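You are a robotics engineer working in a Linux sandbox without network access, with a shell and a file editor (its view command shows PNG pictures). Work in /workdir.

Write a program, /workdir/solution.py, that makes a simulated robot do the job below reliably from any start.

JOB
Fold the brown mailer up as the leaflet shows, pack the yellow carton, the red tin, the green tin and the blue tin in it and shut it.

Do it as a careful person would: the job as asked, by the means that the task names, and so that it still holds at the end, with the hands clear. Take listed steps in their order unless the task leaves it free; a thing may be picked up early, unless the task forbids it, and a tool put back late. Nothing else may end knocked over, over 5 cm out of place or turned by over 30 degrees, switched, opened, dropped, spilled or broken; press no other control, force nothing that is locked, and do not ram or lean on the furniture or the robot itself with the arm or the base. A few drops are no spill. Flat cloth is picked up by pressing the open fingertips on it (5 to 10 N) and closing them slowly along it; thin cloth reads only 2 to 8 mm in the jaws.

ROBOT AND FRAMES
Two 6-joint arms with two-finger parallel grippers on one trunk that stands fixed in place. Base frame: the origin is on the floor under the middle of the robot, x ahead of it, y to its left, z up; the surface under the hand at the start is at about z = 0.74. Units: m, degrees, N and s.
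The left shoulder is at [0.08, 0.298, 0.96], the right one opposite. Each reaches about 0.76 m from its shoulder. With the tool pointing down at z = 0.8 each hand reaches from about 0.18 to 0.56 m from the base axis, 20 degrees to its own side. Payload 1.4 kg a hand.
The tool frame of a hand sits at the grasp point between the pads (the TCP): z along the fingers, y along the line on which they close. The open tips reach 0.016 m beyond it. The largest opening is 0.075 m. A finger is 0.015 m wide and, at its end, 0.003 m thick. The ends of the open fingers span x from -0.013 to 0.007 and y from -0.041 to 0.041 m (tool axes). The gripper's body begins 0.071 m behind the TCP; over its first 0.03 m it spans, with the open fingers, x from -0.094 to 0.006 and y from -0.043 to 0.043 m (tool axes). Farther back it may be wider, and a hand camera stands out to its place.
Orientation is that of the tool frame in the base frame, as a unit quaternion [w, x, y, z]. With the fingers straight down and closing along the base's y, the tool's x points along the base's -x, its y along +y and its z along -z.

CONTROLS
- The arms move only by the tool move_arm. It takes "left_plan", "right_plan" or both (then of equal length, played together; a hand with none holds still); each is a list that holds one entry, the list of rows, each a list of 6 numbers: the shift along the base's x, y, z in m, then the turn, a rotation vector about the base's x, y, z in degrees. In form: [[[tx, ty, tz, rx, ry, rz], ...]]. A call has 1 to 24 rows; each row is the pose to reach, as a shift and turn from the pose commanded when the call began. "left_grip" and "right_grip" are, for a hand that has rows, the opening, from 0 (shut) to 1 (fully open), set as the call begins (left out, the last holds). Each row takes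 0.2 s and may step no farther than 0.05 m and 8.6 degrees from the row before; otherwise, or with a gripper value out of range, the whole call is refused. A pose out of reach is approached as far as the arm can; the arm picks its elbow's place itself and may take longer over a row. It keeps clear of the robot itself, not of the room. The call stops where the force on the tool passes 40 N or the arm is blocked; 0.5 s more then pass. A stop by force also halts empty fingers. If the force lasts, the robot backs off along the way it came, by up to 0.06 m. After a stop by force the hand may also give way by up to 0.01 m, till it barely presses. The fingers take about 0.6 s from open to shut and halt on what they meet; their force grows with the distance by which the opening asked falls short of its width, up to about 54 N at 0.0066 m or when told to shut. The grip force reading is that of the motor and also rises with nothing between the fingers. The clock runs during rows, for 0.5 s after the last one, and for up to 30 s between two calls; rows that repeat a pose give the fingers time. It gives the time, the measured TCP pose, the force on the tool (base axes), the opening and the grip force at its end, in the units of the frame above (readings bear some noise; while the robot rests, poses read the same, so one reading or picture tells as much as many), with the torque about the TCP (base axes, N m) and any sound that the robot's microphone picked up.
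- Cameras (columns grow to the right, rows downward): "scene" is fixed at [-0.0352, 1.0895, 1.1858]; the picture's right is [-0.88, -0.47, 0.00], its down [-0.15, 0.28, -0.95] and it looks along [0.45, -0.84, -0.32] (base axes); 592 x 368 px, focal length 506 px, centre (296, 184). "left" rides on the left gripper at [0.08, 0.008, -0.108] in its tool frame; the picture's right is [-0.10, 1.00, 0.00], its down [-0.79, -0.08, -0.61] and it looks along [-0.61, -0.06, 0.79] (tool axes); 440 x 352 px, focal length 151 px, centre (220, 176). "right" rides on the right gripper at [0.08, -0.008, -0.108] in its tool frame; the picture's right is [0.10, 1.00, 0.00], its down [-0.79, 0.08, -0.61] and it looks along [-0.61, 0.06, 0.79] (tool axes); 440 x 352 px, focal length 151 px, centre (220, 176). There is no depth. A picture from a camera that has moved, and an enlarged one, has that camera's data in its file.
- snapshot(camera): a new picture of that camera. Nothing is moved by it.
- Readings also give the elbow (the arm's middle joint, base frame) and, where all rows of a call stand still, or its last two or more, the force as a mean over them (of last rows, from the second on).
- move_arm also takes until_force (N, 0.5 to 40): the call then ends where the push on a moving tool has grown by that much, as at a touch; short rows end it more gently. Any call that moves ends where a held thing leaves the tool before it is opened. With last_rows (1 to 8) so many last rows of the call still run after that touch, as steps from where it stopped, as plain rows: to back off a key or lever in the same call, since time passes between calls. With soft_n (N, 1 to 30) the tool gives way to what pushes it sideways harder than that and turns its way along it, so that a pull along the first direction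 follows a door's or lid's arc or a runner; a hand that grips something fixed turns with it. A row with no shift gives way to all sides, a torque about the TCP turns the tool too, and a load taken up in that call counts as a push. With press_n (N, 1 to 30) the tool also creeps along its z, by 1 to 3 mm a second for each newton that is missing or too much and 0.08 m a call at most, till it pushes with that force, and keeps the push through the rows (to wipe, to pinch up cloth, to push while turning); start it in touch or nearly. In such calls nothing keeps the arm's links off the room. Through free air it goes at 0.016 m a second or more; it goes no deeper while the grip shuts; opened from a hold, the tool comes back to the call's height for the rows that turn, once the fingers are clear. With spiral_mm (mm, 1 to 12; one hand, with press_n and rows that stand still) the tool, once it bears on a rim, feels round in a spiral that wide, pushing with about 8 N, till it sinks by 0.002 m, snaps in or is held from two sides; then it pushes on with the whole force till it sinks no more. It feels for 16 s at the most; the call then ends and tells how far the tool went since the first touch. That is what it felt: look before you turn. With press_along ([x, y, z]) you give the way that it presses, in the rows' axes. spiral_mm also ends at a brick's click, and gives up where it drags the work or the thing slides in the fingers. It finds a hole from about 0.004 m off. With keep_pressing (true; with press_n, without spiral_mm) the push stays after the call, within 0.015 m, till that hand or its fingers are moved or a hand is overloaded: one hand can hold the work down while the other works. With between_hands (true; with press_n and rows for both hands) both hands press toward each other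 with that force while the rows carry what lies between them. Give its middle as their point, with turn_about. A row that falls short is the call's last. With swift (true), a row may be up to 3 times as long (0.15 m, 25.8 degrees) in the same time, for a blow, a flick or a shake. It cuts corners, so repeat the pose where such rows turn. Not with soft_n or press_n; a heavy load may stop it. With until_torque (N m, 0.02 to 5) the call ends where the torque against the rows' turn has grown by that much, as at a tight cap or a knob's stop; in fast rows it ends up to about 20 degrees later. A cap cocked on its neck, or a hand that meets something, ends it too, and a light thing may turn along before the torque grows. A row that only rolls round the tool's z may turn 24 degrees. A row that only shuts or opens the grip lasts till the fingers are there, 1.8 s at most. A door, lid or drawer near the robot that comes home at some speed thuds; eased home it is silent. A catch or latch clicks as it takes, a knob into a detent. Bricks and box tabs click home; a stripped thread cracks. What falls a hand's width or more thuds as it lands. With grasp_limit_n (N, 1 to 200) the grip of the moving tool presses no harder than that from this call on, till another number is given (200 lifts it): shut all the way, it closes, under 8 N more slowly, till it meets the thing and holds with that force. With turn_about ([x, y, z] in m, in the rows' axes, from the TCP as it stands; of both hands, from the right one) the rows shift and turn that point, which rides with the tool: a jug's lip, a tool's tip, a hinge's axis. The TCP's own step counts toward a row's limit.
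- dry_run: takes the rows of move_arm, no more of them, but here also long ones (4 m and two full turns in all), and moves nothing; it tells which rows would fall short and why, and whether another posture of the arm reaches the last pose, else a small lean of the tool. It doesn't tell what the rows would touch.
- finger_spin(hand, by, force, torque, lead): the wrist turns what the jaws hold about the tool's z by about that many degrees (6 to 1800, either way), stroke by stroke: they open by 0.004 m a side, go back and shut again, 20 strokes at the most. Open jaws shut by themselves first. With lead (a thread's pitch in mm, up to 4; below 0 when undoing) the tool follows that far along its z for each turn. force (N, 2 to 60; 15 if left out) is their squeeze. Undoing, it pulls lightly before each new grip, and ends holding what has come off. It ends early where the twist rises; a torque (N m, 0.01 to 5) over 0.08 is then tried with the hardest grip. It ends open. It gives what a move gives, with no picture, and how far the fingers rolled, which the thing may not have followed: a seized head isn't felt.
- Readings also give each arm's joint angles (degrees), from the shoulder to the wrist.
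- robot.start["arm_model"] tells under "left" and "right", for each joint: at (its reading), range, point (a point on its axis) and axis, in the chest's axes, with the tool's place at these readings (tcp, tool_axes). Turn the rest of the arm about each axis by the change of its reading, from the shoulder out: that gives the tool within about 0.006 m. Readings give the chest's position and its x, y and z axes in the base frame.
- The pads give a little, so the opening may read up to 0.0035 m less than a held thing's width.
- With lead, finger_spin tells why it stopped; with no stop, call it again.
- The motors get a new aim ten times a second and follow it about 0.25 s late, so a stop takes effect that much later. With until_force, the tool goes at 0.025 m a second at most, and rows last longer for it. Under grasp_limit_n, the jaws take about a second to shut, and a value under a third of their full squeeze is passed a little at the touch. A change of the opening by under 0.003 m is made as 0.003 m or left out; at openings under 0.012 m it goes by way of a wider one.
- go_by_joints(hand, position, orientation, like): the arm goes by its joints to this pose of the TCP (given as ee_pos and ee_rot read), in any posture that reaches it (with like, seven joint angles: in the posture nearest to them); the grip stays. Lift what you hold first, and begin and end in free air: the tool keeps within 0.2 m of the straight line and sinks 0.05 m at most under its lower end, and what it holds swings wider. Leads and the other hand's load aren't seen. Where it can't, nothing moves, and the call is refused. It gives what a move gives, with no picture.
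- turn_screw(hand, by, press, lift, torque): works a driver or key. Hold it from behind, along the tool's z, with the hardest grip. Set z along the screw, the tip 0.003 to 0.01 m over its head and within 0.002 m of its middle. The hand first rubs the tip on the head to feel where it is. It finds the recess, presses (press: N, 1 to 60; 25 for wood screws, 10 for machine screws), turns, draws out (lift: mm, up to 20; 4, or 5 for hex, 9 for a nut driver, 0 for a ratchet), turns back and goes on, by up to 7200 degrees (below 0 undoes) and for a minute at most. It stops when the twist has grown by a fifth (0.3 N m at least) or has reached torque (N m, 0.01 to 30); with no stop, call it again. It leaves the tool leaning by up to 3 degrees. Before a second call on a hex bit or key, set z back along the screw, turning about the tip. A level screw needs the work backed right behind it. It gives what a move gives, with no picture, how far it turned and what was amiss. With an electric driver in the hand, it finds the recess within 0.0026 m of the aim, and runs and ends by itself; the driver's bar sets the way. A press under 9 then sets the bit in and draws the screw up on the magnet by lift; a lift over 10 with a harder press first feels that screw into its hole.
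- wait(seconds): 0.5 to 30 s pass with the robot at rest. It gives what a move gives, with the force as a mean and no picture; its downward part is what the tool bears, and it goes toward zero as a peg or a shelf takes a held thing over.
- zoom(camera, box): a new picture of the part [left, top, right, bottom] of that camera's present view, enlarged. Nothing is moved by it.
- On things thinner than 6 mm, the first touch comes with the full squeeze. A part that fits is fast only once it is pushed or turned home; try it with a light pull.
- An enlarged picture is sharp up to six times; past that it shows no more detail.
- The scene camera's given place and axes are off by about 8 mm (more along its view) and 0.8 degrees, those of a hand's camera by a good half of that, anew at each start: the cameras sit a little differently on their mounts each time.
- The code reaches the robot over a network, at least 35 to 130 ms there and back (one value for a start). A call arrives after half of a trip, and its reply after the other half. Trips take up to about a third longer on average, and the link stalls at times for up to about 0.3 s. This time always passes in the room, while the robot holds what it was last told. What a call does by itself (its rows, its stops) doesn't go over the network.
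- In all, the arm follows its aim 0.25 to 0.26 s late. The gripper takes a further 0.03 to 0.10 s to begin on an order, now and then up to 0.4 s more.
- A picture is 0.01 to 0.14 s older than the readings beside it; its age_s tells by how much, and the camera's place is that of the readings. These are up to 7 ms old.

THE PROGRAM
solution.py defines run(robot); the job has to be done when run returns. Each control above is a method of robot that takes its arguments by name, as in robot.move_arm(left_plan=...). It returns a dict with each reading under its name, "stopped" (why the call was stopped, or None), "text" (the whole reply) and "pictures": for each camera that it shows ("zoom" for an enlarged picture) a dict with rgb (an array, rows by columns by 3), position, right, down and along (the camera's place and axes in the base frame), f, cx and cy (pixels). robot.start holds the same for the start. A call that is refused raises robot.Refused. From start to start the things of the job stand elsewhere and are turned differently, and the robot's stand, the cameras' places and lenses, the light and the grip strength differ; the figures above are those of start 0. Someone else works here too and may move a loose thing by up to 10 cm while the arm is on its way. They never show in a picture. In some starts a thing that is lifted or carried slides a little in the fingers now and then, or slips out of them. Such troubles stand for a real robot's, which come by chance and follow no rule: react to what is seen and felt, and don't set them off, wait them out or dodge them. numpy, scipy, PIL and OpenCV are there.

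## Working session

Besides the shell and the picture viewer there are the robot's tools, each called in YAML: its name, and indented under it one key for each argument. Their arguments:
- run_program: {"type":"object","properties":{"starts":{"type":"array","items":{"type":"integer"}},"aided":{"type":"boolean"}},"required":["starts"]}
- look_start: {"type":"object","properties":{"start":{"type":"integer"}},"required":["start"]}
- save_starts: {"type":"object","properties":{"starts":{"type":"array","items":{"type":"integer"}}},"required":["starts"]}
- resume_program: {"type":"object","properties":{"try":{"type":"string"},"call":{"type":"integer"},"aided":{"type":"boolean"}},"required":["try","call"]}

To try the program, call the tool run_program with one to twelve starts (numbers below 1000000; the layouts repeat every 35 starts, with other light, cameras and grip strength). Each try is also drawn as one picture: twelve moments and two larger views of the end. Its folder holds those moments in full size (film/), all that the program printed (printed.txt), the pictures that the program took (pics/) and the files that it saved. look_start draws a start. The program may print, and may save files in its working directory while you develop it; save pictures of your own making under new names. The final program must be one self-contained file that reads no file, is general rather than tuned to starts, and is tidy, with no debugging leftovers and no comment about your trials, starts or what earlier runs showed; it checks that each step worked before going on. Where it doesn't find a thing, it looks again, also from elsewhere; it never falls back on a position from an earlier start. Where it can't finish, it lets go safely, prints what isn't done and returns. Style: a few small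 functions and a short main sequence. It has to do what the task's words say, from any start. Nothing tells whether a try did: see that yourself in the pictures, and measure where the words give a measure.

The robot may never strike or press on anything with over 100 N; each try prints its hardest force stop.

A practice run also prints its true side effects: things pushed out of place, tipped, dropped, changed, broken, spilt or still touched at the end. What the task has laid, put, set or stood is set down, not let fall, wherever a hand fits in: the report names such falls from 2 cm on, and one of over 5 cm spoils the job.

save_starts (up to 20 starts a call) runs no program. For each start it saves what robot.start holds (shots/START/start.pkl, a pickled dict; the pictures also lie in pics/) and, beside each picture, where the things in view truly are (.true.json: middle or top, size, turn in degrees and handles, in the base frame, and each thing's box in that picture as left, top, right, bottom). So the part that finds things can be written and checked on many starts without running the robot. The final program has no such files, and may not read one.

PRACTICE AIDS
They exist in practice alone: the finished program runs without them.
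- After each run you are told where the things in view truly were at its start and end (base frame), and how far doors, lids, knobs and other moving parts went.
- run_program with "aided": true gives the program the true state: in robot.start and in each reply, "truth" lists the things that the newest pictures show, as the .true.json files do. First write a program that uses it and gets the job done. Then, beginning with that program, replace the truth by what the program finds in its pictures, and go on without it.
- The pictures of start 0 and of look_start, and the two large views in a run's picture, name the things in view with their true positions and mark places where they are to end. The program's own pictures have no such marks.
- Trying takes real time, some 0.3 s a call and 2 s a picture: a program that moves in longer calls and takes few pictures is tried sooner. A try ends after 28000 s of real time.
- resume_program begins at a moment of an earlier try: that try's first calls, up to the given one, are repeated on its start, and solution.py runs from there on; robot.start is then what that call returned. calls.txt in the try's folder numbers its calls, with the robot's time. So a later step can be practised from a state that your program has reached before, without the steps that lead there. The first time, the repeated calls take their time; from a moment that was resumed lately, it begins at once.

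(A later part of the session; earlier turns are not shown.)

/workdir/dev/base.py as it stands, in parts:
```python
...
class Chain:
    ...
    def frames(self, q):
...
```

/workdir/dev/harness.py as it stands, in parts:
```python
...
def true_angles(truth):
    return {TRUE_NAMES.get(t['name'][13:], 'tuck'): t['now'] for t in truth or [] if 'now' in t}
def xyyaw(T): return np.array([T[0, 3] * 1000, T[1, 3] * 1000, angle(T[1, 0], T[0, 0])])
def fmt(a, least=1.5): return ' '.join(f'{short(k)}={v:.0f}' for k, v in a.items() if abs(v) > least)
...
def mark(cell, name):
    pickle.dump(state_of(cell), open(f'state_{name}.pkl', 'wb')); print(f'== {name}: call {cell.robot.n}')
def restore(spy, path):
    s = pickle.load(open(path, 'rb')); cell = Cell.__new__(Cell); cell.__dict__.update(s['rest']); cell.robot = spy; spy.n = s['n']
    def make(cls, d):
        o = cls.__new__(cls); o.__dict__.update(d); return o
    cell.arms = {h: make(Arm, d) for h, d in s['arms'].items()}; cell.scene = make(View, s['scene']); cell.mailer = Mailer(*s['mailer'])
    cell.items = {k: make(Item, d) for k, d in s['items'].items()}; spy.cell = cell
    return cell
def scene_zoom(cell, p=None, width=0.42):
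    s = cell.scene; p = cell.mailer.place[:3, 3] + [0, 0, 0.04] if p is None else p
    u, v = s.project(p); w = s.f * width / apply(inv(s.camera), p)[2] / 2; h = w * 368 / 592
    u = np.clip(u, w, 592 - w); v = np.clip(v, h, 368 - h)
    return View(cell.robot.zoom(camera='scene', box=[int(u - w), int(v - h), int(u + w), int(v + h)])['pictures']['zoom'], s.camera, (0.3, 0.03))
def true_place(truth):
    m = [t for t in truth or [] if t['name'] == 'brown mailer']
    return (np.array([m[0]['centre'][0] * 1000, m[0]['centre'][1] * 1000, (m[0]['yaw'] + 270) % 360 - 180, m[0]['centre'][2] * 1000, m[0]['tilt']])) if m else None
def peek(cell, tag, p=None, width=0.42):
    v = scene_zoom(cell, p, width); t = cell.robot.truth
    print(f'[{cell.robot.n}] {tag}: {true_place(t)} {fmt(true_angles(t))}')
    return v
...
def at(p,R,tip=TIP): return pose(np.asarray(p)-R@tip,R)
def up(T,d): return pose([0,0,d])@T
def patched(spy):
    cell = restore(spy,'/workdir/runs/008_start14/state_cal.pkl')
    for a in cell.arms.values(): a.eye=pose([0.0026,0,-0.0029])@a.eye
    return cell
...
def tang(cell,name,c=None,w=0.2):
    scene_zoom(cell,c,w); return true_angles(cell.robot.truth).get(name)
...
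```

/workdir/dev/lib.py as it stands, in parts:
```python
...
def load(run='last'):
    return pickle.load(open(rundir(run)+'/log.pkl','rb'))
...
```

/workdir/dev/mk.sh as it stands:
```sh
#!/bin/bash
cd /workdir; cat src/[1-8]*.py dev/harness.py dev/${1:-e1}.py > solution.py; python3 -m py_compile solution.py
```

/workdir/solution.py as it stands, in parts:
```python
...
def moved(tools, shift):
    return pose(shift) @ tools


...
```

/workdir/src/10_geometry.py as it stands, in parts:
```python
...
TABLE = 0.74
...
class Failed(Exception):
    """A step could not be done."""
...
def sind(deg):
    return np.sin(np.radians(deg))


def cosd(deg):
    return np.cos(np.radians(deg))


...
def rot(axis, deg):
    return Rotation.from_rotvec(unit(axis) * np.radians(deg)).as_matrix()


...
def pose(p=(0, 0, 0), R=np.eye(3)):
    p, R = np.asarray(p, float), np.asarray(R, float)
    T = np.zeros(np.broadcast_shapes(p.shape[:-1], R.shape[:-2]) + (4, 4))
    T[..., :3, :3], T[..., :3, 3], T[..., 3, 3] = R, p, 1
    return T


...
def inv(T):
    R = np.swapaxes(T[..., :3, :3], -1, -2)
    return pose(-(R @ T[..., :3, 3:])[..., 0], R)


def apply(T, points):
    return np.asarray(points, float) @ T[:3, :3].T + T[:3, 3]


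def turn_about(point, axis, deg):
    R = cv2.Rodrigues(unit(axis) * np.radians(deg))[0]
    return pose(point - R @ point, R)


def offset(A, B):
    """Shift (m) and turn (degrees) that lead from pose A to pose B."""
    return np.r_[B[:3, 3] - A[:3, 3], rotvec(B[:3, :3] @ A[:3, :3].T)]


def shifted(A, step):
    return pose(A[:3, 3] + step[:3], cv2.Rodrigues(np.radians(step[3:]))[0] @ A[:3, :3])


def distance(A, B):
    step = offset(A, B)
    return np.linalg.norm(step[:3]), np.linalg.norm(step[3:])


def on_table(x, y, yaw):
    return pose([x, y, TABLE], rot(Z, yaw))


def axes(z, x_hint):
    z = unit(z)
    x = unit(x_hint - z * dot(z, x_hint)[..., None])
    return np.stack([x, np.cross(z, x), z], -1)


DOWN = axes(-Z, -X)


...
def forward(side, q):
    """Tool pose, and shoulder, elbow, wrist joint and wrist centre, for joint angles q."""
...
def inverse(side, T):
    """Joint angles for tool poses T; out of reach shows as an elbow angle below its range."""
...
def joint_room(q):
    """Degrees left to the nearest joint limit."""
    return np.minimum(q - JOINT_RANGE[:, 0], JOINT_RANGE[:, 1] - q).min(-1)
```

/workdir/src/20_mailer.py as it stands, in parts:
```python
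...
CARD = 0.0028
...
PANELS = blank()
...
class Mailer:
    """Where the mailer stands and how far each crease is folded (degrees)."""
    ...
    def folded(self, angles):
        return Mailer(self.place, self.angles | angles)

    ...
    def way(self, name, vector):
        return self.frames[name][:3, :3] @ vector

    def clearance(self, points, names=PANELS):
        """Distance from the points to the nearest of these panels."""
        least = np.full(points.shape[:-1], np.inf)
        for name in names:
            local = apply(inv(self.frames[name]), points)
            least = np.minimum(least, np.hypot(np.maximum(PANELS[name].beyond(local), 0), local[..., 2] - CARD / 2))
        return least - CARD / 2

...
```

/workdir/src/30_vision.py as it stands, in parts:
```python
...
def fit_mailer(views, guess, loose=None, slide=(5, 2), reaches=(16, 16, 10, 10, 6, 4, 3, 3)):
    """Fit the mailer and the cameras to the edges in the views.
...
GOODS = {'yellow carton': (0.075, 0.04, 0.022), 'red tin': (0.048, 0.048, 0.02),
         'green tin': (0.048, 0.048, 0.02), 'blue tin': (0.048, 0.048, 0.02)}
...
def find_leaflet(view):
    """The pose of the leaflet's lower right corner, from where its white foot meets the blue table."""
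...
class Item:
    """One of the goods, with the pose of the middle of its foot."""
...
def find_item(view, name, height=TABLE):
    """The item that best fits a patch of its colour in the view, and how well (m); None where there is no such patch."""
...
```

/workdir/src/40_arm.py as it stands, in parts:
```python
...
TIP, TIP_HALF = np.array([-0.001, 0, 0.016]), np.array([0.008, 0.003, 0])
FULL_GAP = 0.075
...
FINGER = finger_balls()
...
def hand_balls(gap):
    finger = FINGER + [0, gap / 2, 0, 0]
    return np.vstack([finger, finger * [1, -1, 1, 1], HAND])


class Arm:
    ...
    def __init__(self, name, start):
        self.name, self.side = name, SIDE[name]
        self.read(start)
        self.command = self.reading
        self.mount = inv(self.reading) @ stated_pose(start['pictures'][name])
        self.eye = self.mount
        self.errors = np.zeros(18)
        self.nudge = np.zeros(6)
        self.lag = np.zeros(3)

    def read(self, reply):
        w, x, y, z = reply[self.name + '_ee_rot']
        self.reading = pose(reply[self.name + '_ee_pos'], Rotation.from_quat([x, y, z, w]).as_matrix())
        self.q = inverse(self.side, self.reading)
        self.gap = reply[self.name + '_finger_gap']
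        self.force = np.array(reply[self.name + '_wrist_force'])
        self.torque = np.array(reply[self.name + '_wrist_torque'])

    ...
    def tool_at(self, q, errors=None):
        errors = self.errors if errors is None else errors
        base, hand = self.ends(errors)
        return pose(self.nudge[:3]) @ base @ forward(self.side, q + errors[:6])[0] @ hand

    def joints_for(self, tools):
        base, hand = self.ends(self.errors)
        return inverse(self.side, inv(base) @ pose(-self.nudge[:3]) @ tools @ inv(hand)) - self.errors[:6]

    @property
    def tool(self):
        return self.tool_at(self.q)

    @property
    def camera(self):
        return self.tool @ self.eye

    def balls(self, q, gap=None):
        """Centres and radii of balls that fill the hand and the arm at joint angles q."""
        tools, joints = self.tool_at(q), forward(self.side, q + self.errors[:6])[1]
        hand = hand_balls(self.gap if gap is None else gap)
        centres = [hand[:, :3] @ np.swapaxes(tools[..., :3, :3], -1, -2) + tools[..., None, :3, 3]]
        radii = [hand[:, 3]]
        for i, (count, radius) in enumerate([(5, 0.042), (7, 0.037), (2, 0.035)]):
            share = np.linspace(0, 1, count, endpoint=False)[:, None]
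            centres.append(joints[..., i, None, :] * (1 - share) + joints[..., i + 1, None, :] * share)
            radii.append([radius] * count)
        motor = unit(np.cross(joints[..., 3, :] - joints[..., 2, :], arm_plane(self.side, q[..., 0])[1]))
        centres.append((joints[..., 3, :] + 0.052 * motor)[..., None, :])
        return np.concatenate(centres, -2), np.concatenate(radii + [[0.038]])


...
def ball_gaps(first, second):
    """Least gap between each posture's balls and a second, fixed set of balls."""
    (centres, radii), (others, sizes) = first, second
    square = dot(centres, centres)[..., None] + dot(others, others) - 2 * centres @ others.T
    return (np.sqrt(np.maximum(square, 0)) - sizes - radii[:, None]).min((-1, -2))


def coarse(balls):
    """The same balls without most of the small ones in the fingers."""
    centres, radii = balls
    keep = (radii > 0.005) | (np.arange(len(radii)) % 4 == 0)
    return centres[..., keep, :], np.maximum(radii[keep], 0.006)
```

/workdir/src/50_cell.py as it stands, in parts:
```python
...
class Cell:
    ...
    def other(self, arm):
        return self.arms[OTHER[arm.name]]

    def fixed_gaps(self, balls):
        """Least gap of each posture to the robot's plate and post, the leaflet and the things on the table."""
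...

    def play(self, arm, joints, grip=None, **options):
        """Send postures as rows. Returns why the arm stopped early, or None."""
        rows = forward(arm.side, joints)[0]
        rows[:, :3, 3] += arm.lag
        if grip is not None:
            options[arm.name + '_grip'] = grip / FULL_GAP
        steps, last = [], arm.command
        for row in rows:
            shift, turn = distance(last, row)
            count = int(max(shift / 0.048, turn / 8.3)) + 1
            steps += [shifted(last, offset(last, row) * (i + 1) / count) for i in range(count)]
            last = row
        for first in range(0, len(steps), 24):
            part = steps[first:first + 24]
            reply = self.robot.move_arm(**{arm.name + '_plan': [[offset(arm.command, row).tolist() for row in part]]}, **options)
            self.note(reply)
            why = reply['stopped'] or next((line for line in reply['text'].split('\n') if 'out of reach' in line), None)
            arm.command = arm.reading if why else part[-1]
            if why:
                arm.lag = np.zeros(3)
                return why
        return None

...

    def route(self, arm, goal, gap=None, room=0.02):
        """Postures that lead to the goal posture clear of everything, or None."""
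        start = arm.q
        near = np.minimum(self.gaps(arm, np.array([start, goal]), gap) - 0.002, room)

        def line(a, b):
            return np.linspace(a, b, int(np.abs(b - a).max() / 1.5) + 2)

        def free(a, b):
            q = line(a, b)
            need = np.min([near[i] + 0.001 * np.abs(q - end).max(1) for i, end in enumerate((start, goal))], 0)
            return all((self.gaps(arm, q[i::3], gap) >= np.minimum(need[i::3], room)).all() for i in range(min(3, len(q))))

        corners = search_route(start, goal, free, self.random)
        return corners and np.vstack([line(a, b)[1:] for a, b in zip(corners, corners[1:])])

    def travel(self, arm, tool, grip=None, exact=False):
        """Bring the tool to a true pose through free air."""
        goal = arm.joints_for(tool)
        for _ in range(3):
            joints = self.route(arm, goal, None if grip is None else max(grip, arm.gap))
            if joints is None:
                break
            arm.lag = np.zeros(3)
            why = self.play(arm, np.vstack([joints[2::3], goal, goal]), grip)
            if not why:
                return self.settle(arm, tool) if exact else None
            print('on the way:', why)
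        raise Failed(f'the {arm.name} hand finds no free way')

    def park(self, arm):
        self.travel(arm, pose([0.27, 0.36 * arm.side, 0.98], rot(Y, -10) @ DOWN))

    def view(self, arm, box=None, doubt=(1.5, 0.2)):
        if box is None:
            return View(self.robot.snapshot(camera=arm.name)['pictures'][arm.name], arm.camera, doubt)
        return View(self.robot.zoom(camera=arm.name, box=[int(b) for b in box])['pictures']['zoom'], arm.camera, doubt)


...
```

View /tmp/a.png

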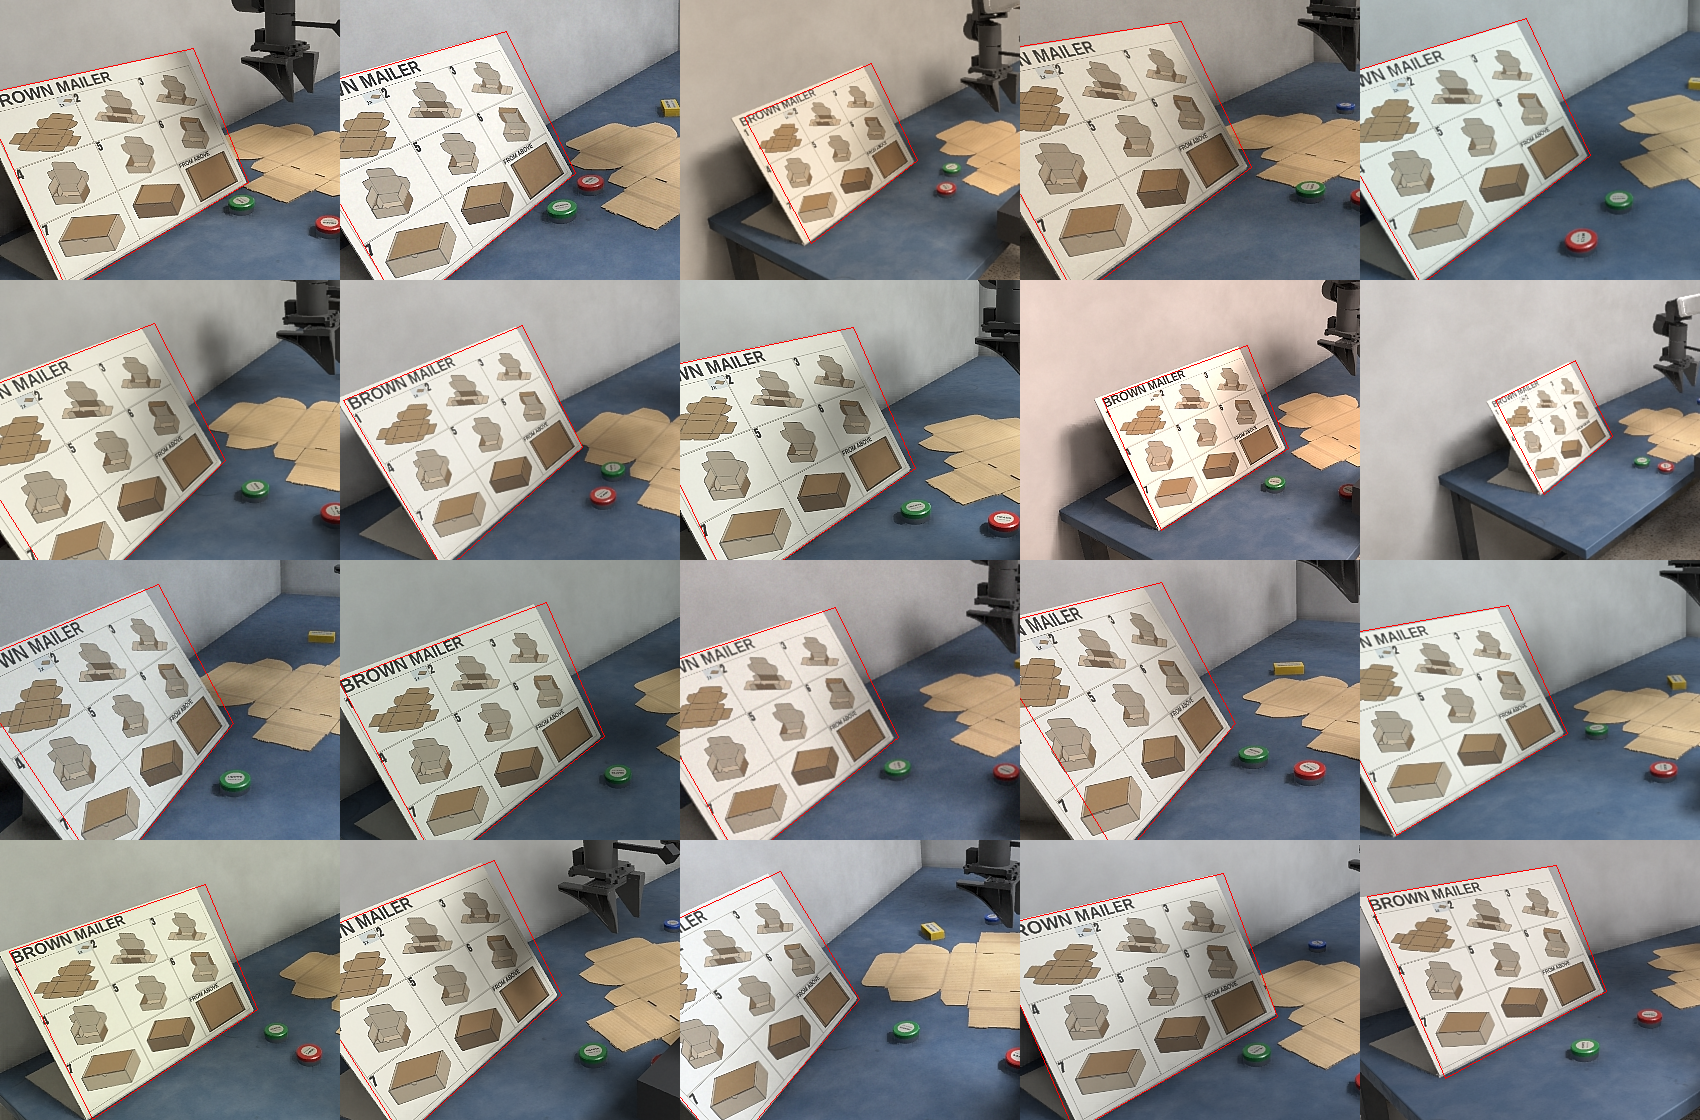

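```bash
cd /workdir && python3 - <<'E'
s=open('src/10_geometry.py').read()
s=s.replace('''def on_table(''','''def moved(poses, shift):
    return pose(shift) @ poses


def blend(A, B, share):
    return shifted(A, offset(A, B) * share)


def in_steps(rows, shift, turn):
    """Rows of poses (one for each hand) that lead from the first of these rows through the others in short steps."""
    steps = []
    for last, row in zip(rows, rows[1:]):
        count = int(np.max([np.divide(distance(A, B), (shift, turn)) for A, B in zip(last, row)])) + 1
        steps += [[blend(A, B, (i + 1) / count) for A, B in zip(last, row)] for i in range(count)]
    return np.array(steps)


def on_table(''')
s=s.replace('''DOWN = axes(-Z, -X)
''','''def leaning(lean, toward, spin=0):
    """Fingers down, with the hand leaning toward a compass angle; without spin, one finger lies over the other."""
    back = cosd(toward) * X + sind(toward) * Y
    return axes(-sind(lean) * back - cosd(lean) * Z, np.cross(Z, back)) @ rot(Z, spin)


DOWN = axes(-Z, -X)
''')
open('src/10_geometry.py','w').write(s)

s=open('src/40_arm.py').read()
s=s.replace("        self.lag = np.zeros(3)\n","        self.lag = np.zeros(3)\n        self.load = np.zeros((0, 4))\n")
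s=s.replace("hand = hand_balls(self.gap if gap is None else gap)","hand = np.vstack([hand_balls(self.gap if gap is None else gap), self.load])")
s=s.replace('''    @property
    def camera(self):''','''    @property
    def aim(self):
        return self.tool_at(inverse(self.side, moved(self.command, -self.lag)))

    @property
    def tip(self):
        return apply(self.tool, TIP)

    @property
    def camera(self):''')
open('src/40_arm.py','w').write(s)

s=open('src/50_cell.py').read()
i,j=s.index('    def play('),s.index('    def route(')
s=s[:i]+'''    def play(self, postures, grip=None, **options):
        """Send each arm's postures as rows. Returns why the arms stopped early, or None."""
        arms = list(postures)
        rows = np.stack([moved(forward(arm.side, postures[arm])[0], arm.lag) for arm in arms], 1)
        steps = in_steps([[arm.command for arm in arms], *rows], 0.048, 8.3)
        if grip is not None:
            options |= {arm.name + '_grip': min(grip / FULL_GAP, 1) for arm in arms}
        for part in np.split(steps, range(24, len(steps), 24)):
            plans = {arm.name + '_plan': [[offset(arm.command, row).tolist() for row in part[:, i]]] for i, arm in enumerate(arms)}
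            reply = self.robot.move_arm(**plans, **options)
            self.note(reply)
            why = reply['stopped'] or next((line for line in reply['text'].split('\\n') if 'out of reach' in line), None)
            for arm, last in zip(arms, part[-1]):
                arm.command, arm.lag = (arm.reading, np.zeros(3)) if why else (last, arm.lag)
            if why:
                print('stopped:', why)
                return why
        return None

    def note(self, reply):
        for arm in self.arms.values():
            arm.read(reply)

    def follow_both(self, ways, pace=0.008, rest=0, **options):
        """Move tools through true poses on straight lines, by pace a row."""
        rows = in_steps([[arm.aim for arm in ways], *zip(*ways.values())], pace, min(pace * 800, 7))
        rows = np.concatenate([rows] + [rows[-1:]] * rest)
        return self.play({arm: arm.joints_for(rows[:, i]) for i, arm in enumerate(ways)}, **options)

    def follow(self, arm, tools, **options):
        return self.follow_both({arm: tools}, **options)

    def make_up(self, arm, tool, most, ways=(1, 1, 1)):
        """Aim farther by what the soft joints stay behind this pose. Returns how far that is."""
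        miss = (tool[:3, 3] - arm.tool[:3, 3]) * ways
        arm.lag = (arm.lag + miss) * min(1, most / max(np.linalg.norm(arm.lag + miss), 1e-9))
        return np.linalg.norm(miss)

    def settle(self, arm, tool, within=0.001, most=0.012):
        for _ in range(3):
            if distance(tool, arm.tool)[0] < within:
                break
            self.make_up(arm, tool, most)
            self.follow(arm, [tool], rest=1)

    def push(self, arm, tools, most=0.018, **options):
        """Follow poses against a springy load. Returns why the arm stopped early, or None."""
        for tool in tools:
            why = self.follow(arm, [tool], **options)
            if why:
                return why
            self.make_up(arm, tool, most)
        return None

'''+s[j:]
s=s.replace("why = self.play(arm, np.vstack([joints[2::3], goal, goal]), grip)","why = self.play({arm: np.vstack([joints[2::3], goal, goal])}, grip)")
s=s.replace("            print('on the way:', why)\n","")
open('src/50_cell.py','w').write(s)
E
cat > src/70_strokes.py <<'E'


# ---------------------------------------------------------------- planning strokes

def touch(R, point, normal, tip=TIP):
    """Tool poses that lay the fingertips on a surface at this point; the normal points to the fingers' side."""
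    return pose(point + (np.abs(normal @ R) @ TIP_HALF)[..., None] * normal - R @ tip, R)


def choices(*families):
    """Every mix of some families of values, with its cost; a family maps values to costs."""
    for mix in itertools.product(*[family.items() for family in families]):
        yield *[value for value, _ in mix], sum(cost for _, cost in mix)


def near(best, step, count, cost):
    """A family of values round the best one, which cost more with each step."""
    return {best + i * step: abs(i) * cost for i in range(-count, count + 1)}


class Stroke:
    """A way of one tool, with the shape that the mailer has at each of its poses."""

    def __init__(self, arm, tools, shapes, gap, score):
        self.arm, self.tools, self.shapes, self.gap, self.score = arm, tools, shapes, gap, score

    def balls(self):
        centres, radii = coarse(self.arm.balls(self.arm.joints_for(self.tools), self.gap))
        return centres.reshape(-1, 3), np.tile(radii, len(centres))


def rank(cell, arm, ways, shapes, gap=0, touched=(), ignored=(), beside=None, count=1, depth=0.03):
    """The best of these ways (pairs of cost and poses): within reach, with room all round, and cheap.

    The last `depth` of the fingers may meet the touched panels. beside holds balls to keep clear of.
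    """
    cost, tools = (np.array(column) for column in zip(*ways))
    joints = arm.joints_for(tools)
    reach = joint_room(joints).min(1) - np.maximum(np.abs(np.diff(joints, axis=1)).max((1, 2), initial=0) - 90, 0)
    cost = cost + np.maximum(15 - reach, 0) * 0.5
    order, strokes = [i for i in np.argsort(cost, kind='stable') if reach[i] > 3], []
    others = [name for name in PANELS if name not in touched and name not in ignored]
    for first in range(0, len(order), 40):
        keep = np.array(order[first:first + 40])
        if len(strokes) >= count and strokes[count - 1].score > 12 - cost[keep[0]]:
            break
        room = np.full(len(keep), 0.012)
        for step in np.argsort(np.arange(len(shapes)) % 3, kind='stable'):
            centres, radii = balls = arm.balls(joints[keep, step], gap)
            back = np.r_[np.tile(TIP[2] - FINGER[:, 2], 2), np.ones(len(radii) - 2 * len(FINGER))]
            gaps = [cell.fixed_gaps(balls), (centres[..., 2] - TABLE - radii)[:, back > 0.03].min(1) * 2,
                    (shapes[step].clearance(centres[:, back > depth], touched) - radii[back > depth]).min(1),
                    (shapes[step].clearance(centres, others) - radii).min(1)]
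            if beside is not None:
                gaps.append((ball_gaps(coarse(balls), beside) - 0.014) / 2)
            room = np.min([room] + gaps, 0)
            keep, room = keep[room > 0], room[room > 0]
            if not len(keep):
                break
        strokes += [Stroke(arm, tools[i], shapes, gap, left * 1000 - cost[i]) for i, left in zip(keep, room)]
        strokes.sort(key=lambda stroke: -stroke.score)
    return strokes[:count]


def best(strokes, what):
    if not strokes:
        raise Failed(f'no way to {what}')
    return max(strokes, key=lambda stroke: stroke.score)


def flat_panels(shapes):
    return [name for name in PANELS if all(shape.frames[name][2, 2] > 0.995 for shape in shapes)]


def hold_ways(cell, arm, strokes, spots):
    """Ways for a hand to hold the base down at one of these spots (with their costs) all through the strokes."""
    shapes = [shape for stroke in strokes for shape in stroke.shapes[::-1][::3]]
    place, beside = shapes[0].place, [np.concatenate(part) for part in zip(*[stroke.balls() for stroke in strokes])]
    turns = [(leaning(lean, toward, spin), lean / 5) for lean in (0, 15, 28, 40) for spin in range(0, 360, 30)
             for toward in (range(0, 360, 30) if lean else [0])]
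    R, costs = place[:3, :3] @ np.array([turn for turn, _ in turns]), np.array([cost for _, cost in turns])
    ways = [(cost, [tool] * len(shapes)) for (u, v), extra in spots.items()
            for cost, tool in zip(costs + extra, touch(R, apply(place, [u, v, CARD]), Z))]
    return rank(cell, arm, ways, shapes, touched=flat_panels(shapes), beside=beside, depth=0.02)


def with_hold(cell, strokes, spots, what):
    """The best pair of one of these strokes and a hold by the other hand."""
    pairs = []
    for stroke in sorted(strokes, key=lambda stroke: -stroke.score):
        if pairs and stroke.score + 6 < max(pair[0] for pair in pairs):
            break
        pairs += [(stroke.score + hold.score, stroke, hold) for hold in hold_ways(cell, cell.other(stroke.arm), [stroke], spots)]
    if not pairs:
        raise Failed(f'no way to {what}')
    return max(pairs, key=lambda pair: pair[0])[1:]


# ---------------------------------------------------------------- plain moves on the mailer

def approach(cell, arm, tool, grip=0, way=Z):
    """Come to just short of a pose along the given way."""
    cell.travel(arm, moved(tool, 0.03 * way), grip)
    cell.make_up(arm, moved(tool, 0.03 * way), 0.012)
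    cell.follow(arm, [moved(tool, 0.008 * way)], rest=1)
    cell.settle(arm, moved(tool, 0.008 * way))


def press_down(cell, arm, tool, force):
    """From just above, press the fingertips down at this pose. Returns the pose that the arm then aims at."""
    depth, free = force / 3000, arm.force[2]
    while True:
        cell.follow(arm, [moved(tool, -depth * Z)], pace=0.006, rest=1)
        missing = force - (arm.force[2] - max(free, 0))
        if np.linalg.norm(arm.force) > force + 8 or missing < 2 or depth > 0.03:
            return moved(tool, -depth * Z)
        depth += np.clip(missing / 1800, 0.002, 0.008)


def hold_down(cell, hold, force=24):
    approach(cell, hold.arm, hold.tools[0])
    press_down(cell, hold.arm, hold.tools[0], force)


def let_go(cell, arm, lift=0.025):
    tool, arm.lag = arm.tool, np.zeros(3)
    cell.follow(arm, [moved(tool, lift * Z)], pace=0.015)


def drag(cell, goal):
    """Slide the blank to a place with one fingertip pressed on each side panel."""
    start, shapes = cell.mailer.place, [Mailer(blend(cell.mailer.place, goal, t), cell.mailer.angles) for t in np.linspace(0, 1, 7)]
    strokes = {}
    for arm in cell.arms.values():
        ways = [(cost, [shape.place @ touch(leaning(lean, toward, spin), np.array([u, v * arm.side, CARD]), Z) for shape in shapes])
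                for u, v, lean, toward, spin, cost in choices(near(0, 0.04, 1, 2), near(0.135, 0.06, 1, 2), {0: 0, 15: 3},
                                                              near(0, 90, 2, 0), near(0, 30, 5, 0))]
        beside = next(iter(strokes.values())).balls() if strokes else None
        strokes[arm] = best(rank(cell, arm, ways, shapes, touched=flat_panels(shapes), beside=beside, depth=0.02), 'slide the blank')
    sunk = {}
    for arm, stroke in strokes.items():
        approach(cell, arm, stroke.tools[0])
    for arm, stroke in strokes.items():
        sunk[arm] = press_down(cell, arm, stroke.tools[0], 10)[2, 3] - stroke.tools[0][2, 3]
    for steps in ([1, 2], [3, 4], [5], [6], [6]):
        cell.follow_both({arm: moved(stroke.tools[steps], sunk[arm] * Z) for arm, stroke in strokes.items()})
        for arm, stroke in strokes.items():
            print(arm.name, cell.make_up(arm, stroke.tools[steps[-1]], 0.015, (1, 1, 0)) * 1000, arm.force)
    for arm in strokes:
        arm.lag = np.zeros(3)
    cell.follow_both({arm: [moved(arm.tool, 0.03 * Z)] for arm in strokes}, pace=0.015)
    cell.mailer = shapes[-1]
E
cat > src/75_goods.py <<'E'


# ---------------------------------------------------------------- moving the goods

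PAD = np.array([-0.001, 0, 0.008])


def grasps(item):
    """Costs and poses of the tool on an item, in the item's axes."""
    spins = near(0, 15, 12, 0) if item.round else {0: 0, 180: 0}
    for spin, pitch, roll, cost in choices(spins, near(0, 12, 3, 2), near(0, 8, 2, 5)):
        R = rot(Z, spin) @ rot(X, roll) @ rot(Y, pitch) @ DOWN
        lowest = np.abs(R[2]) @ [TIP_HALF[0], item.size[1] / 2 + 0.009, TIP[2] - PAD[2]]
        yield cost, pose(max(lowest + 0.003, 0.011) * Z - R @ PAD, R)


def opening(item):
    return item.size[1] + 0.018


def plan_move(cell, item, targets):
    """The best stroke that takes an item to one of the targets (pairs of cost and place): over it, on it, over and on the target."""
    holds, strokes = list(grasps(item)), []
    costs, tools = (np.array(column) for column in zip(*holds))
    cell.items.pop(item.name, None)
    for arm in cell.arms.values():
        ways = [(cost, [moved(tool, 0.05 * Z), tool]) for cost, tool in zip(costs, item.place @ tools)]
        for take in rank(cell, arm, ways, [cell.mailer] * 2, FULL_GAP, ignored=flat_panels([cell.mailer]), count=8):
            hold = inv(item.place) @ take.tools[1]
            ways = [(cost - take.score + 12, [moved(place @ hold, rise * Z) for rise in (0.08, 0.04, 0)]) for cost, place in targets]
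            for put in rank(cell, arm, ways, [cell.mailer] * 3, item.size[1] + 0.006, touched=['base'], depth=0.02):
                strokes.append(Stroke(arm, np.concatenate([take.tools, put.tools[::2]]), None, opening(item), put.score))
    cell.items[item.name] = item
    return strokes


def move_item(cell, item, targets):
    stroke = best(plan_move(cell, item, targets), 'move the ' + item.name)
    arm, (over, on, above, down) = stroke.arm, stroke.tools
    print('move', item.name, arm.name, stroke.score, xyyaw(down), on[:3, 2])
    cell.travel(arm, over, FULL_GAP)
    cell.make_up(arm, over, 0.012)
    seen, miss = find_item(cell.view(arm), item.name)
    print('  seen', miss * 1000, xyyaw(seen.place), xyyaw(item.place))
    cell.items.pop(item.name)
    cell.follow(arm, [moved(on, 0.01 * Z)], pace=0.012, rest=1)
    cell.make_up(arm, moved(on, 0.01 * Z), 0.012)
    cell.follow(arm, [on], rest=1)
    cell.follow(arm, [on], grip=0, rest=5, grasp_limit_n=12)
    print('  gap', arm.gap, (arm.tool - on)[:3, 3] * 1000)
    hold = inv(item.place) @ on
    cell.follow(arm, [over], pace=0.012)
    cell.travel(arm, above)
    cell.make_up(arm, above, 0.012)
    cell.follow(arm, [moved(down, 0.012 * Z)], pace=0.012, rest=1)
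    cell.make_up(arm, moved(down, 0.012 * Z), 0.012)
    cell.follow(arm, [moved(down, -0.001 * Z)], pace=0.005, rest=1)
    cell.follow(arm, [down], grip=item.size[1] + 0.008, rest=2, grasp_limit_n=200)
    cell.follow(arm, [above], pace=0.015)
    cell.items[item.name] = Item(item.name, down @ inv(hold))
E
cat > src/80_folding.py <<'E'


# ---------------------------------------------------------------- folding

def pry_ways(cell, arm, name, width, alongs):
    """Ways to pinch a flat panel between its edge and the card behind its crease, and to roll it up."""
    mailer, strokes = cell.mailer, []
    out, axis = mailer.way(name, PANELS[name].out), mailer.way(name, PANELS[name].axis)
    for roll in (50, 42, 36, 30):
        rolls, ways = np.linspace(-1.5, roll, 5), []
        for along, lean, sign, cost in choices(alongs, near(0, 8, 5, 2), {1: 0, -1: 0}):
            point = mailer.point(name, along, width - 0.069, CARD / 2)
            start = touch(rot(out, lean) @ axes(-Z, np.cross(sign * out, -Z)), point, Z, TIP - sign * 0.0355 * Y)
            ways.append((cost + (50 - roll) / 2, [turn_about(point, axis, a) @ start for a in rolls]))
        shapes = [mailer.folded({name: max(a, 0) * 1.1}) for a in rolls]
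        strokes += rank(cell, arm, ways, shapes, FULL_GAP, list(PANELS), depth=0.02)
    return strokes


def pry_up(cell, name, width, alongs):
    """Give a flat panel a lasting bend, so that a finger fits under it."""
    stroke = best([way for arm in cell.arms.values() for way in pry_ways(cell, arm, name, width, alongs)], 'pry up the ' + name)
    arm, tools = stroke.arm, stroke.tools
    print('pry', name, arm.name, stroke.score, distance(tools[0], tools[-1])[1], tools[0][:3, 2])
    cell.park(cell.other(arm))
    approach(cell, arm, tools[0], FULL_GAP)
    tools = moved(tools, (press_down(cell, arm, tools[0], 25) - tools[0])[:3, 3])
    cell.follow(arm, tools[:1], grip=0.05, rest=4, grasp_limit_n=14)
    print(arm.force, arm.gap)
    cell.follow(arm, tools[1:], pace=0.006, rest=8)
    print(arm.force, arm.gap, tang(cell, name))
    cell.follow(arm, tools[2:3], pace=0.006)
    cell.follow(arm, tools[2:3], grip=FULL_GAP, rest=2, grasp_limit_n=200)
    arm.lag = np.zeros(3)
    cell.follow(arm, [arm.tool @ pose(-0.04 * Z)], pace=0.012)


def behind(shape, name, along, out):
    """A point on the outer face of a panel, and that face's normal."""
    return shape.point(name, along, out, -CARD / 2), -shape.way(name, Z)


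def on_floor(mailer, u, v, above=0.001):
    return apply(mailer.place, [u, v, above]), Z


def along_path(mailer, turn, path):
    return [touch(mailer.place[:3, :3] @ turn, point, normal) for point, normal in path]


def back_wall_ways(cell, arm):
    """Ways to slip the shut fingers under a wing from the side, and to carry the lid's root up and over."""
    mailer, side = cell.mailer, arm.side
    bends = [0, 0, 10, 25, 45, 65, 85, 105, 120, 135]
    shapes = [mailer.folded({'back': bend}) for bend in bends]
    entry = [on_floor(mailer, 0.19, side * 0.153), on_floor(mailer, 0.185, side * 0.12), on_floor(mailer, 0.165, side * 0.09, 0.006)]
    arc = [behind(shape, 'lid', side * 0.074, out) for shape, out in zip(shapes[3:], np.linspace(0.024, 0.014, 7))]
    ways = []
    for lean, turned, last, cost in choices(near(52, 5, 1, 2), near(0, 12, 2, 1.5), near(50, 12, 1, 1)):
        turns = [leaning(np.interp(bend, (85, 135), (lean, last)), side * (90 + turned * max(1 - bend / 85, 0)), 90 - 90 * side)
                 for bend in bends]
        ways.append((cost, [along_path(mailer, turn, [step])[0] for turn, step in zip(turns, entry + arc)]))
    return rank(cell, arm, ways, shapes, touched=['lid', 'back'], ignored=[arm.name + ' wing', arm.name + ' back ear'], count=3)


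def front_wall_ways(cell, arm):
    """Ways to slip the shut fingers under the front wall's edge, and to carry it up and over."""
    mailer = cell.mailer
    bends = [mailer.angles['front']] * 2 + [20, 40, 60, 80, 100, 120, 138]
    shapes = [mailer.folded({'front': bend}) for bend in bends]
    ways = []
    for along, lean, turned, spin, cost in choices(near(arm.side * 0.045, 0.03, 1, 1), near(52, 6, 2, 2.5), near(0, 12, 3, 1.5),
                                                   {0: 0, 180: 0}):
        path = [on_floor(mailer, -0.134, along), on_floor(mailer, -0.115, along)]
        path += [behind(shape, 'front', along, 0.047) for shape in shapes[2:]]
        ways.append((cost, [along_path(mailer, leaning(np.interp(bend, (60, 138), (lean, 35)), 180 + turned, spin), [step])[0]
                            for bend, step in zip(bends, path)]))
    return rank(cell, arm, ways, shapes, touched=['front'], depth=0.075, count=3)


def sweep(cell, stroke, free, dwell=10):
    """Play a stroke whose first poses meet no load, stay at its end while the crease sets, and ease off again."""
    arm, tools = stroke.arm, stroke.tools
    approach(cell, arm, tools[0])
    cell.follow(arm, tools[:free], pace=0.006)
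    for tool in tools[free:]:
        why = cell.push(arm, [tool])
        print('  ', arm.force, arm.lag * 1000, cell.other(arm).force, why)
        peek(cell, 'step')
    cell.follow(arm, tools[-1:], rest=1)
    cell.robot.wait(seconds=dwell)
    peek(cell, 'end')
    arm.lag = np.zeros(3)
E
sed -i '1s/^/import itertools\n\n/' src/10_geometry.py
cat >> dev/harness.py <<'E'
def true_items(cell):
    v=cell.robot.snapshot(camera='scene')
    for t in v['truth']:
        if t['name'] in GOODS: cell.items[t['name']]=Item(t['name'],on_table(t['centre'][0]-0.004,t['centre'][1]-0.001,t['yaw']))
def spots(us,vs,c=100): return {(u,v):abs(u-us[0])*c+abs(v-vs[0])*c for u in us for v in vs}
E
cat > dev/e6.py <<'E'
def experiment(spy):
    cell = patched(spy)
    for a in cell.arms.values(): a.load=np.zeros((0,4))
    cell.leaflet=find_leaflet(cell.scene); print(xyyaw(cell.leaflet))
    true_items(cell); print({k:xyyaw(v.place) for k,v in cell.items.items()})
    for a in cell.arms.values(): cell.park(a)
    for name,(x,y) in (('yellow carton',(0.42,-0.6)),('blue tin',(0.30,-0.6)),('green tin',(0.42,0.45))):
        move_item(cell,cell.items[name],[(0,on_table(x,y,a)) for a in range(0,360,30)])
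    true_items(cell); print({k:xyyaw(v.place) for k,v in cell.items.items()})
    for a in cell.arms.values(): cell.park(a)
    mark(cell,'cleared')
    drag(cell,on_table(0.40,-0.06,-38)); peek(cell,'dragged')
    for a in cell.arms.values(): cell.park(a)
    M=fit_mailer([cell.view(a) for a in cell.arms.values()],cell.mailer,slide=(15,5)); print(xyyaw(M.place),M.agree); cell.mailer=M
    mark(cell,'dragged')
E
dev/mk.sh e6
```

```text
(no output)
```

resume_program:
  try: "008_start14"
  call: 45
  aided: true

```text
start 14: the program ran to its end; ended at 231 s after 64 calls; force stops 0; side effects: none; picture: runs/029_start14/film.png
truly, at the start (base frame, m): brown mailer middle [0.372, 0.043, 0.741], turned -92.0 degrees; yellow carton middle [0.529, -0.175, 0.751], turned -54.0 degrees; brown mailer inside top [0.376, 0.043, 0.743], turned -92.0 degrees; red tin middle [0.313, 0.359, 0.75], turned 120.0 degrees; green tin middle [0.526, 0.245, 0.75], turned -123.0 degrees; blue tin middle [0.27, -0.25, 0.75], turned -76.0 degrees; brown mailer right front ear middle [0.272, -0.082, 0.741], turned to -0.0 degrees (shut 90.0, open 0.0); brown mailer right outer wall middle [0.367, -0.093, 0.741], turned to 0.0 degrees (shut 90.0, open 0.0); brown mailer front wall middle [0.276, 0.047, 0.741], turned to 0.0 degrees (shut 90.0, open 0.0); brown mailer right wall top middle [0.365, -0.129, 0.741], turned to 0.0 degrees (shut 90.0, open 0.0); brown mailer right inner wall middle [0.364, -0.164, 0.741], turned to 0.0 degrees (shut 90.0, open 0.0); brown mailer left front ear middle [0.282, 0.175, 0.741], turned to -0.0 degrees (shut 90.0, open 0.0); brown mailer left outer wall middle [0.378, 0.179, 0.741], turned to 0.0 degrees (shut 90.0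, open 0.0); brown mailer left wall top middle [0.379, 0.215, 0.741], turned to 0.0 degrees (shut 90.0, open 0.0); brown mailer right back ear middle [0.462, -0.089, 0.741], turned to 0.0 degrees (shut 90.0, open 0.0); brown mailer left inner wall middle [0.381, 0.25, 0.741], turned to 0.0 degrees (shut 90.0, open 0.0)
truly, at the end (base frame, m): brown mailer middle [0.399, -0.039, 0.742], turned -120.0 degrees; yellow carton middle [0.427, -0.598, 0.751], turned 0.0 degrees; brown mailer inside top [0.402, -0.041, 0.743], turned -120.0 degrees; red tin middle [0.313, 0.359, 0.75], turned 120.0 degrees; green tin middle [0.422, 0.448, 0.75], turned 90.0 degrees; blue tin middle [0.216, -0.191, 0.75], turned -84.0 degrees; brown mailer right inner wall middle [0.295, -0.219, 0.742], turned to 0.1 degrees (shut 90.0, open 0.0); brown mailer right wall top middle [0.313, -0.188, 0.742], turned to 0.3 degrees (shut 90.0, open 0.0); brown mailer right outer wall middle [0.331, -0.157, 0.742], turned to -0.0 degrees (shut 90.0, open 0.0); brown mailer right back ear middle [0.417, -0.198, 0.742], turned to 0.1 degrees (shut 90.0, open 0.0); brown mailer right front ear middle [0.252, -0.103, 0.742], turned to 0.0 degrees (shut 90.0, open 0.0); brown mailer right lid wing middle [0.507, -0.236, 0.742], turned to 0.0 degrees (shut 90.0, open 0.0); brown mailer left front ear middle [0.38, 0.12, 0.742], turned to 0.0 degrees (shut 90.0, open 0.0); brown mailer left inner wall middle [0.502, 0.14, 0.742], turned to -0.0 degrees (shut 90.0, open 0.0); brown mailer left wall top middle [0.485, 0.11, 0.742], turned to 0.4 degrees (shut 90.0, open 0.0); brown mailer back wall middle [0.482, -0.088, 0.742], turned to 0.0 degrees (shut 90.0, open 0.0)
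truly, parts that move: brown mailer right front ear turns from 90 (shut) to 0 (open) degrees: -0 at the start, -0 to -0 on the way, 0 at the end; brown mailer right outer wall turns from 90 (shut) to 0 (open) degrees: 0 at the start, 0 to 0 on the way, -0 at the end; brown mailer front wall turns from 90 (shut) to 0 (open) degrees: 0 at the start, 0 to 0.1 on the way, 0.1 at the end; brown mailer right wall top turns from 90 (shut) to 0 (open) degrees: 0 at the start, 0 to 0.3 on the way, 0.3 at the end; brown mailer right inner wall turns from 90 (shut) to 0 (open) degrees: 0 at the start, 0 to 0.1 on the way, 0.1 at the end; brown mailer left front ear turns from 90 (shut) to 0 (open) degrees: -0 at the start, -0 to -0 on the way, 0 at the end; brown mailer left outer wall turns from 90 (shut) to 0 (open) degrees: 0 at the start, 0 to 0 on the way, 0 at the end; brown mailer left wall top turns from 90 (shut) to 0 (open) degrees: 0 at the start, 0 to 0.4 on the way, 0.4 at the end
[592.4 252.6   2. ]
{'yellow carton': array([ 525., -176.,  -54.]), 'red tin': array([309., 358., 120.]), 'green tin': array([ 522.,  244., -123.]), 'blue tin': array([ 266., -251.,  -76.])}
move yellow carton right 12.0 [ 419. -600.  180.] [ 0.  0. -1.]
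  seen 1.3161624969954557 [ 525.4 -177.1  -53.3] [ 525. -176.  -54.]
  gap 0.0392 [ 0.4 -1.1 -1.7]
move blue tin right 12.0 [ 299.  -599.7  165. ] [ 0.  0. -1.]
  seen 1.7097131949655202 [ 227.8 -196.     3.4] [ 266. -251.  -76.]
  gap 0.0 [0.  0.3 0.2]
move green tin left 12.0 [419.7 451.  105. ] [ 0.  0. -1.]
  seen 1.6873909016320148 [522.7 243.5   2.5] [ 522.  244. -123.]
  gap 0.0472 [-0.6  1.2 -2.2]
{'red tin': array([309., 358., 120.]), 'yellow carton': array([ 423., -599.,    0.]), 'blue tin': array([ 231., -198.,  -75.]), 'green tin': array([418., 447.,  90.])}
== cleared: call 88
left 27.34958608867509 [-6.1  6.2 10.4]
right 17.147782704828295 [ 3.9  3.5 11.3]
left 2.169455948189394 [-8.2  5.9  6.9]
right 8.985713826598127 [ 2.3  2.9 12. ]
left 0.44957867905332854 [-11.    6.4   8.3]
right 8.226677562776812 [ 0.2  3.3 10.4]
left 4.999200361954624 [-1.6  2.3  6.4]
right 7.255093631532622 [3.6 3.9 8. ]
left 4.979221031332919 [0.4 1.  8.7]
right 7.156450680292883 [5.4 1.3 7.6]
[105] dragged: [399. -39. -30. 742.   0.] 
[394.2 -39.1 -30.3] 592
== dragged: call 109
```

```bash
cd /workdir && cat >> dev/harness.py <<'E'
def vlook(cell,loose=None,slide=(15,5),scene=True,tag='look'):
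    views=[cell.view(a) for a in cell.arms.values()]+([scene_zoom(cell,width=0.6)] if scene else [])
    M=fit_mailer(views,cell.mailer,loose,slide); t=cell.robot.truth
    print(f'[{cell.robot.n}] {tag}: seen {xyyaw(M.place)} {fmt(M.angles)} agree {M.agree} | true {true_place(t)} {fmt(true_angles(t))}')
    cell.mailer=M
def tsync(cell):
    cell.mailer=cell.mailer.folded(true_angles(cell.robot.truth))
E
cat > dev/e7.py <<'E'
def experiment(spy):
    cell = restore(spy,'/workdir/runs/029_start14/state_cleared.pkl')
    move_item(cell,cell.items['blue tin'],[(0,on_table(0.3,-0.6,a)) for a in range(0,360,30)])
    for _ in range(2):
        drag(cell,on_table(0.40,-0.06,-40))
        vlook(cell,scene=False)
    mark(cell,'dragged')
    pry_up(cell,'right wing',0.0568,near(0.017,0.012,1,2)); cell.mailer=cell.mailer.folded({'right wing':20}); vlook(cell,{'right wing':10})
    mark(cell,'wing')
    pry_up(cell,'front',0.0646,near(0.05,0.025,1,1)); cell.mailer=cell.mailer.folded({'front':20}); vlook(cell,{'front':10})
    mark(cell,'front')
    arm=cell.arms['right']
    s,h=with_hold(cell,back_wall_ways(cell,arm),spots((-0.03,-0.045,-0.015),(-0.04,-0.01,0.02)),'back')
    print(s.score,h.score,h.tools[0][:3,2],apply(inv(cell.mailer.place),apply(h.tools[0],TIP))*1000)
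    cell.park(arm); hold_down(cell,h); mark(cell,'held')
    sweep(cell,s,3)
    cell.follow(arm,s.tools[-2:-5:-1]); cell.follow(arm,[arm.tool@pose(-0.08*Z)],pace=0.015); peek(cell,'released')
    mark(cell,'back')
E
dev/mk.sh e7
```

```text
(no output)
```

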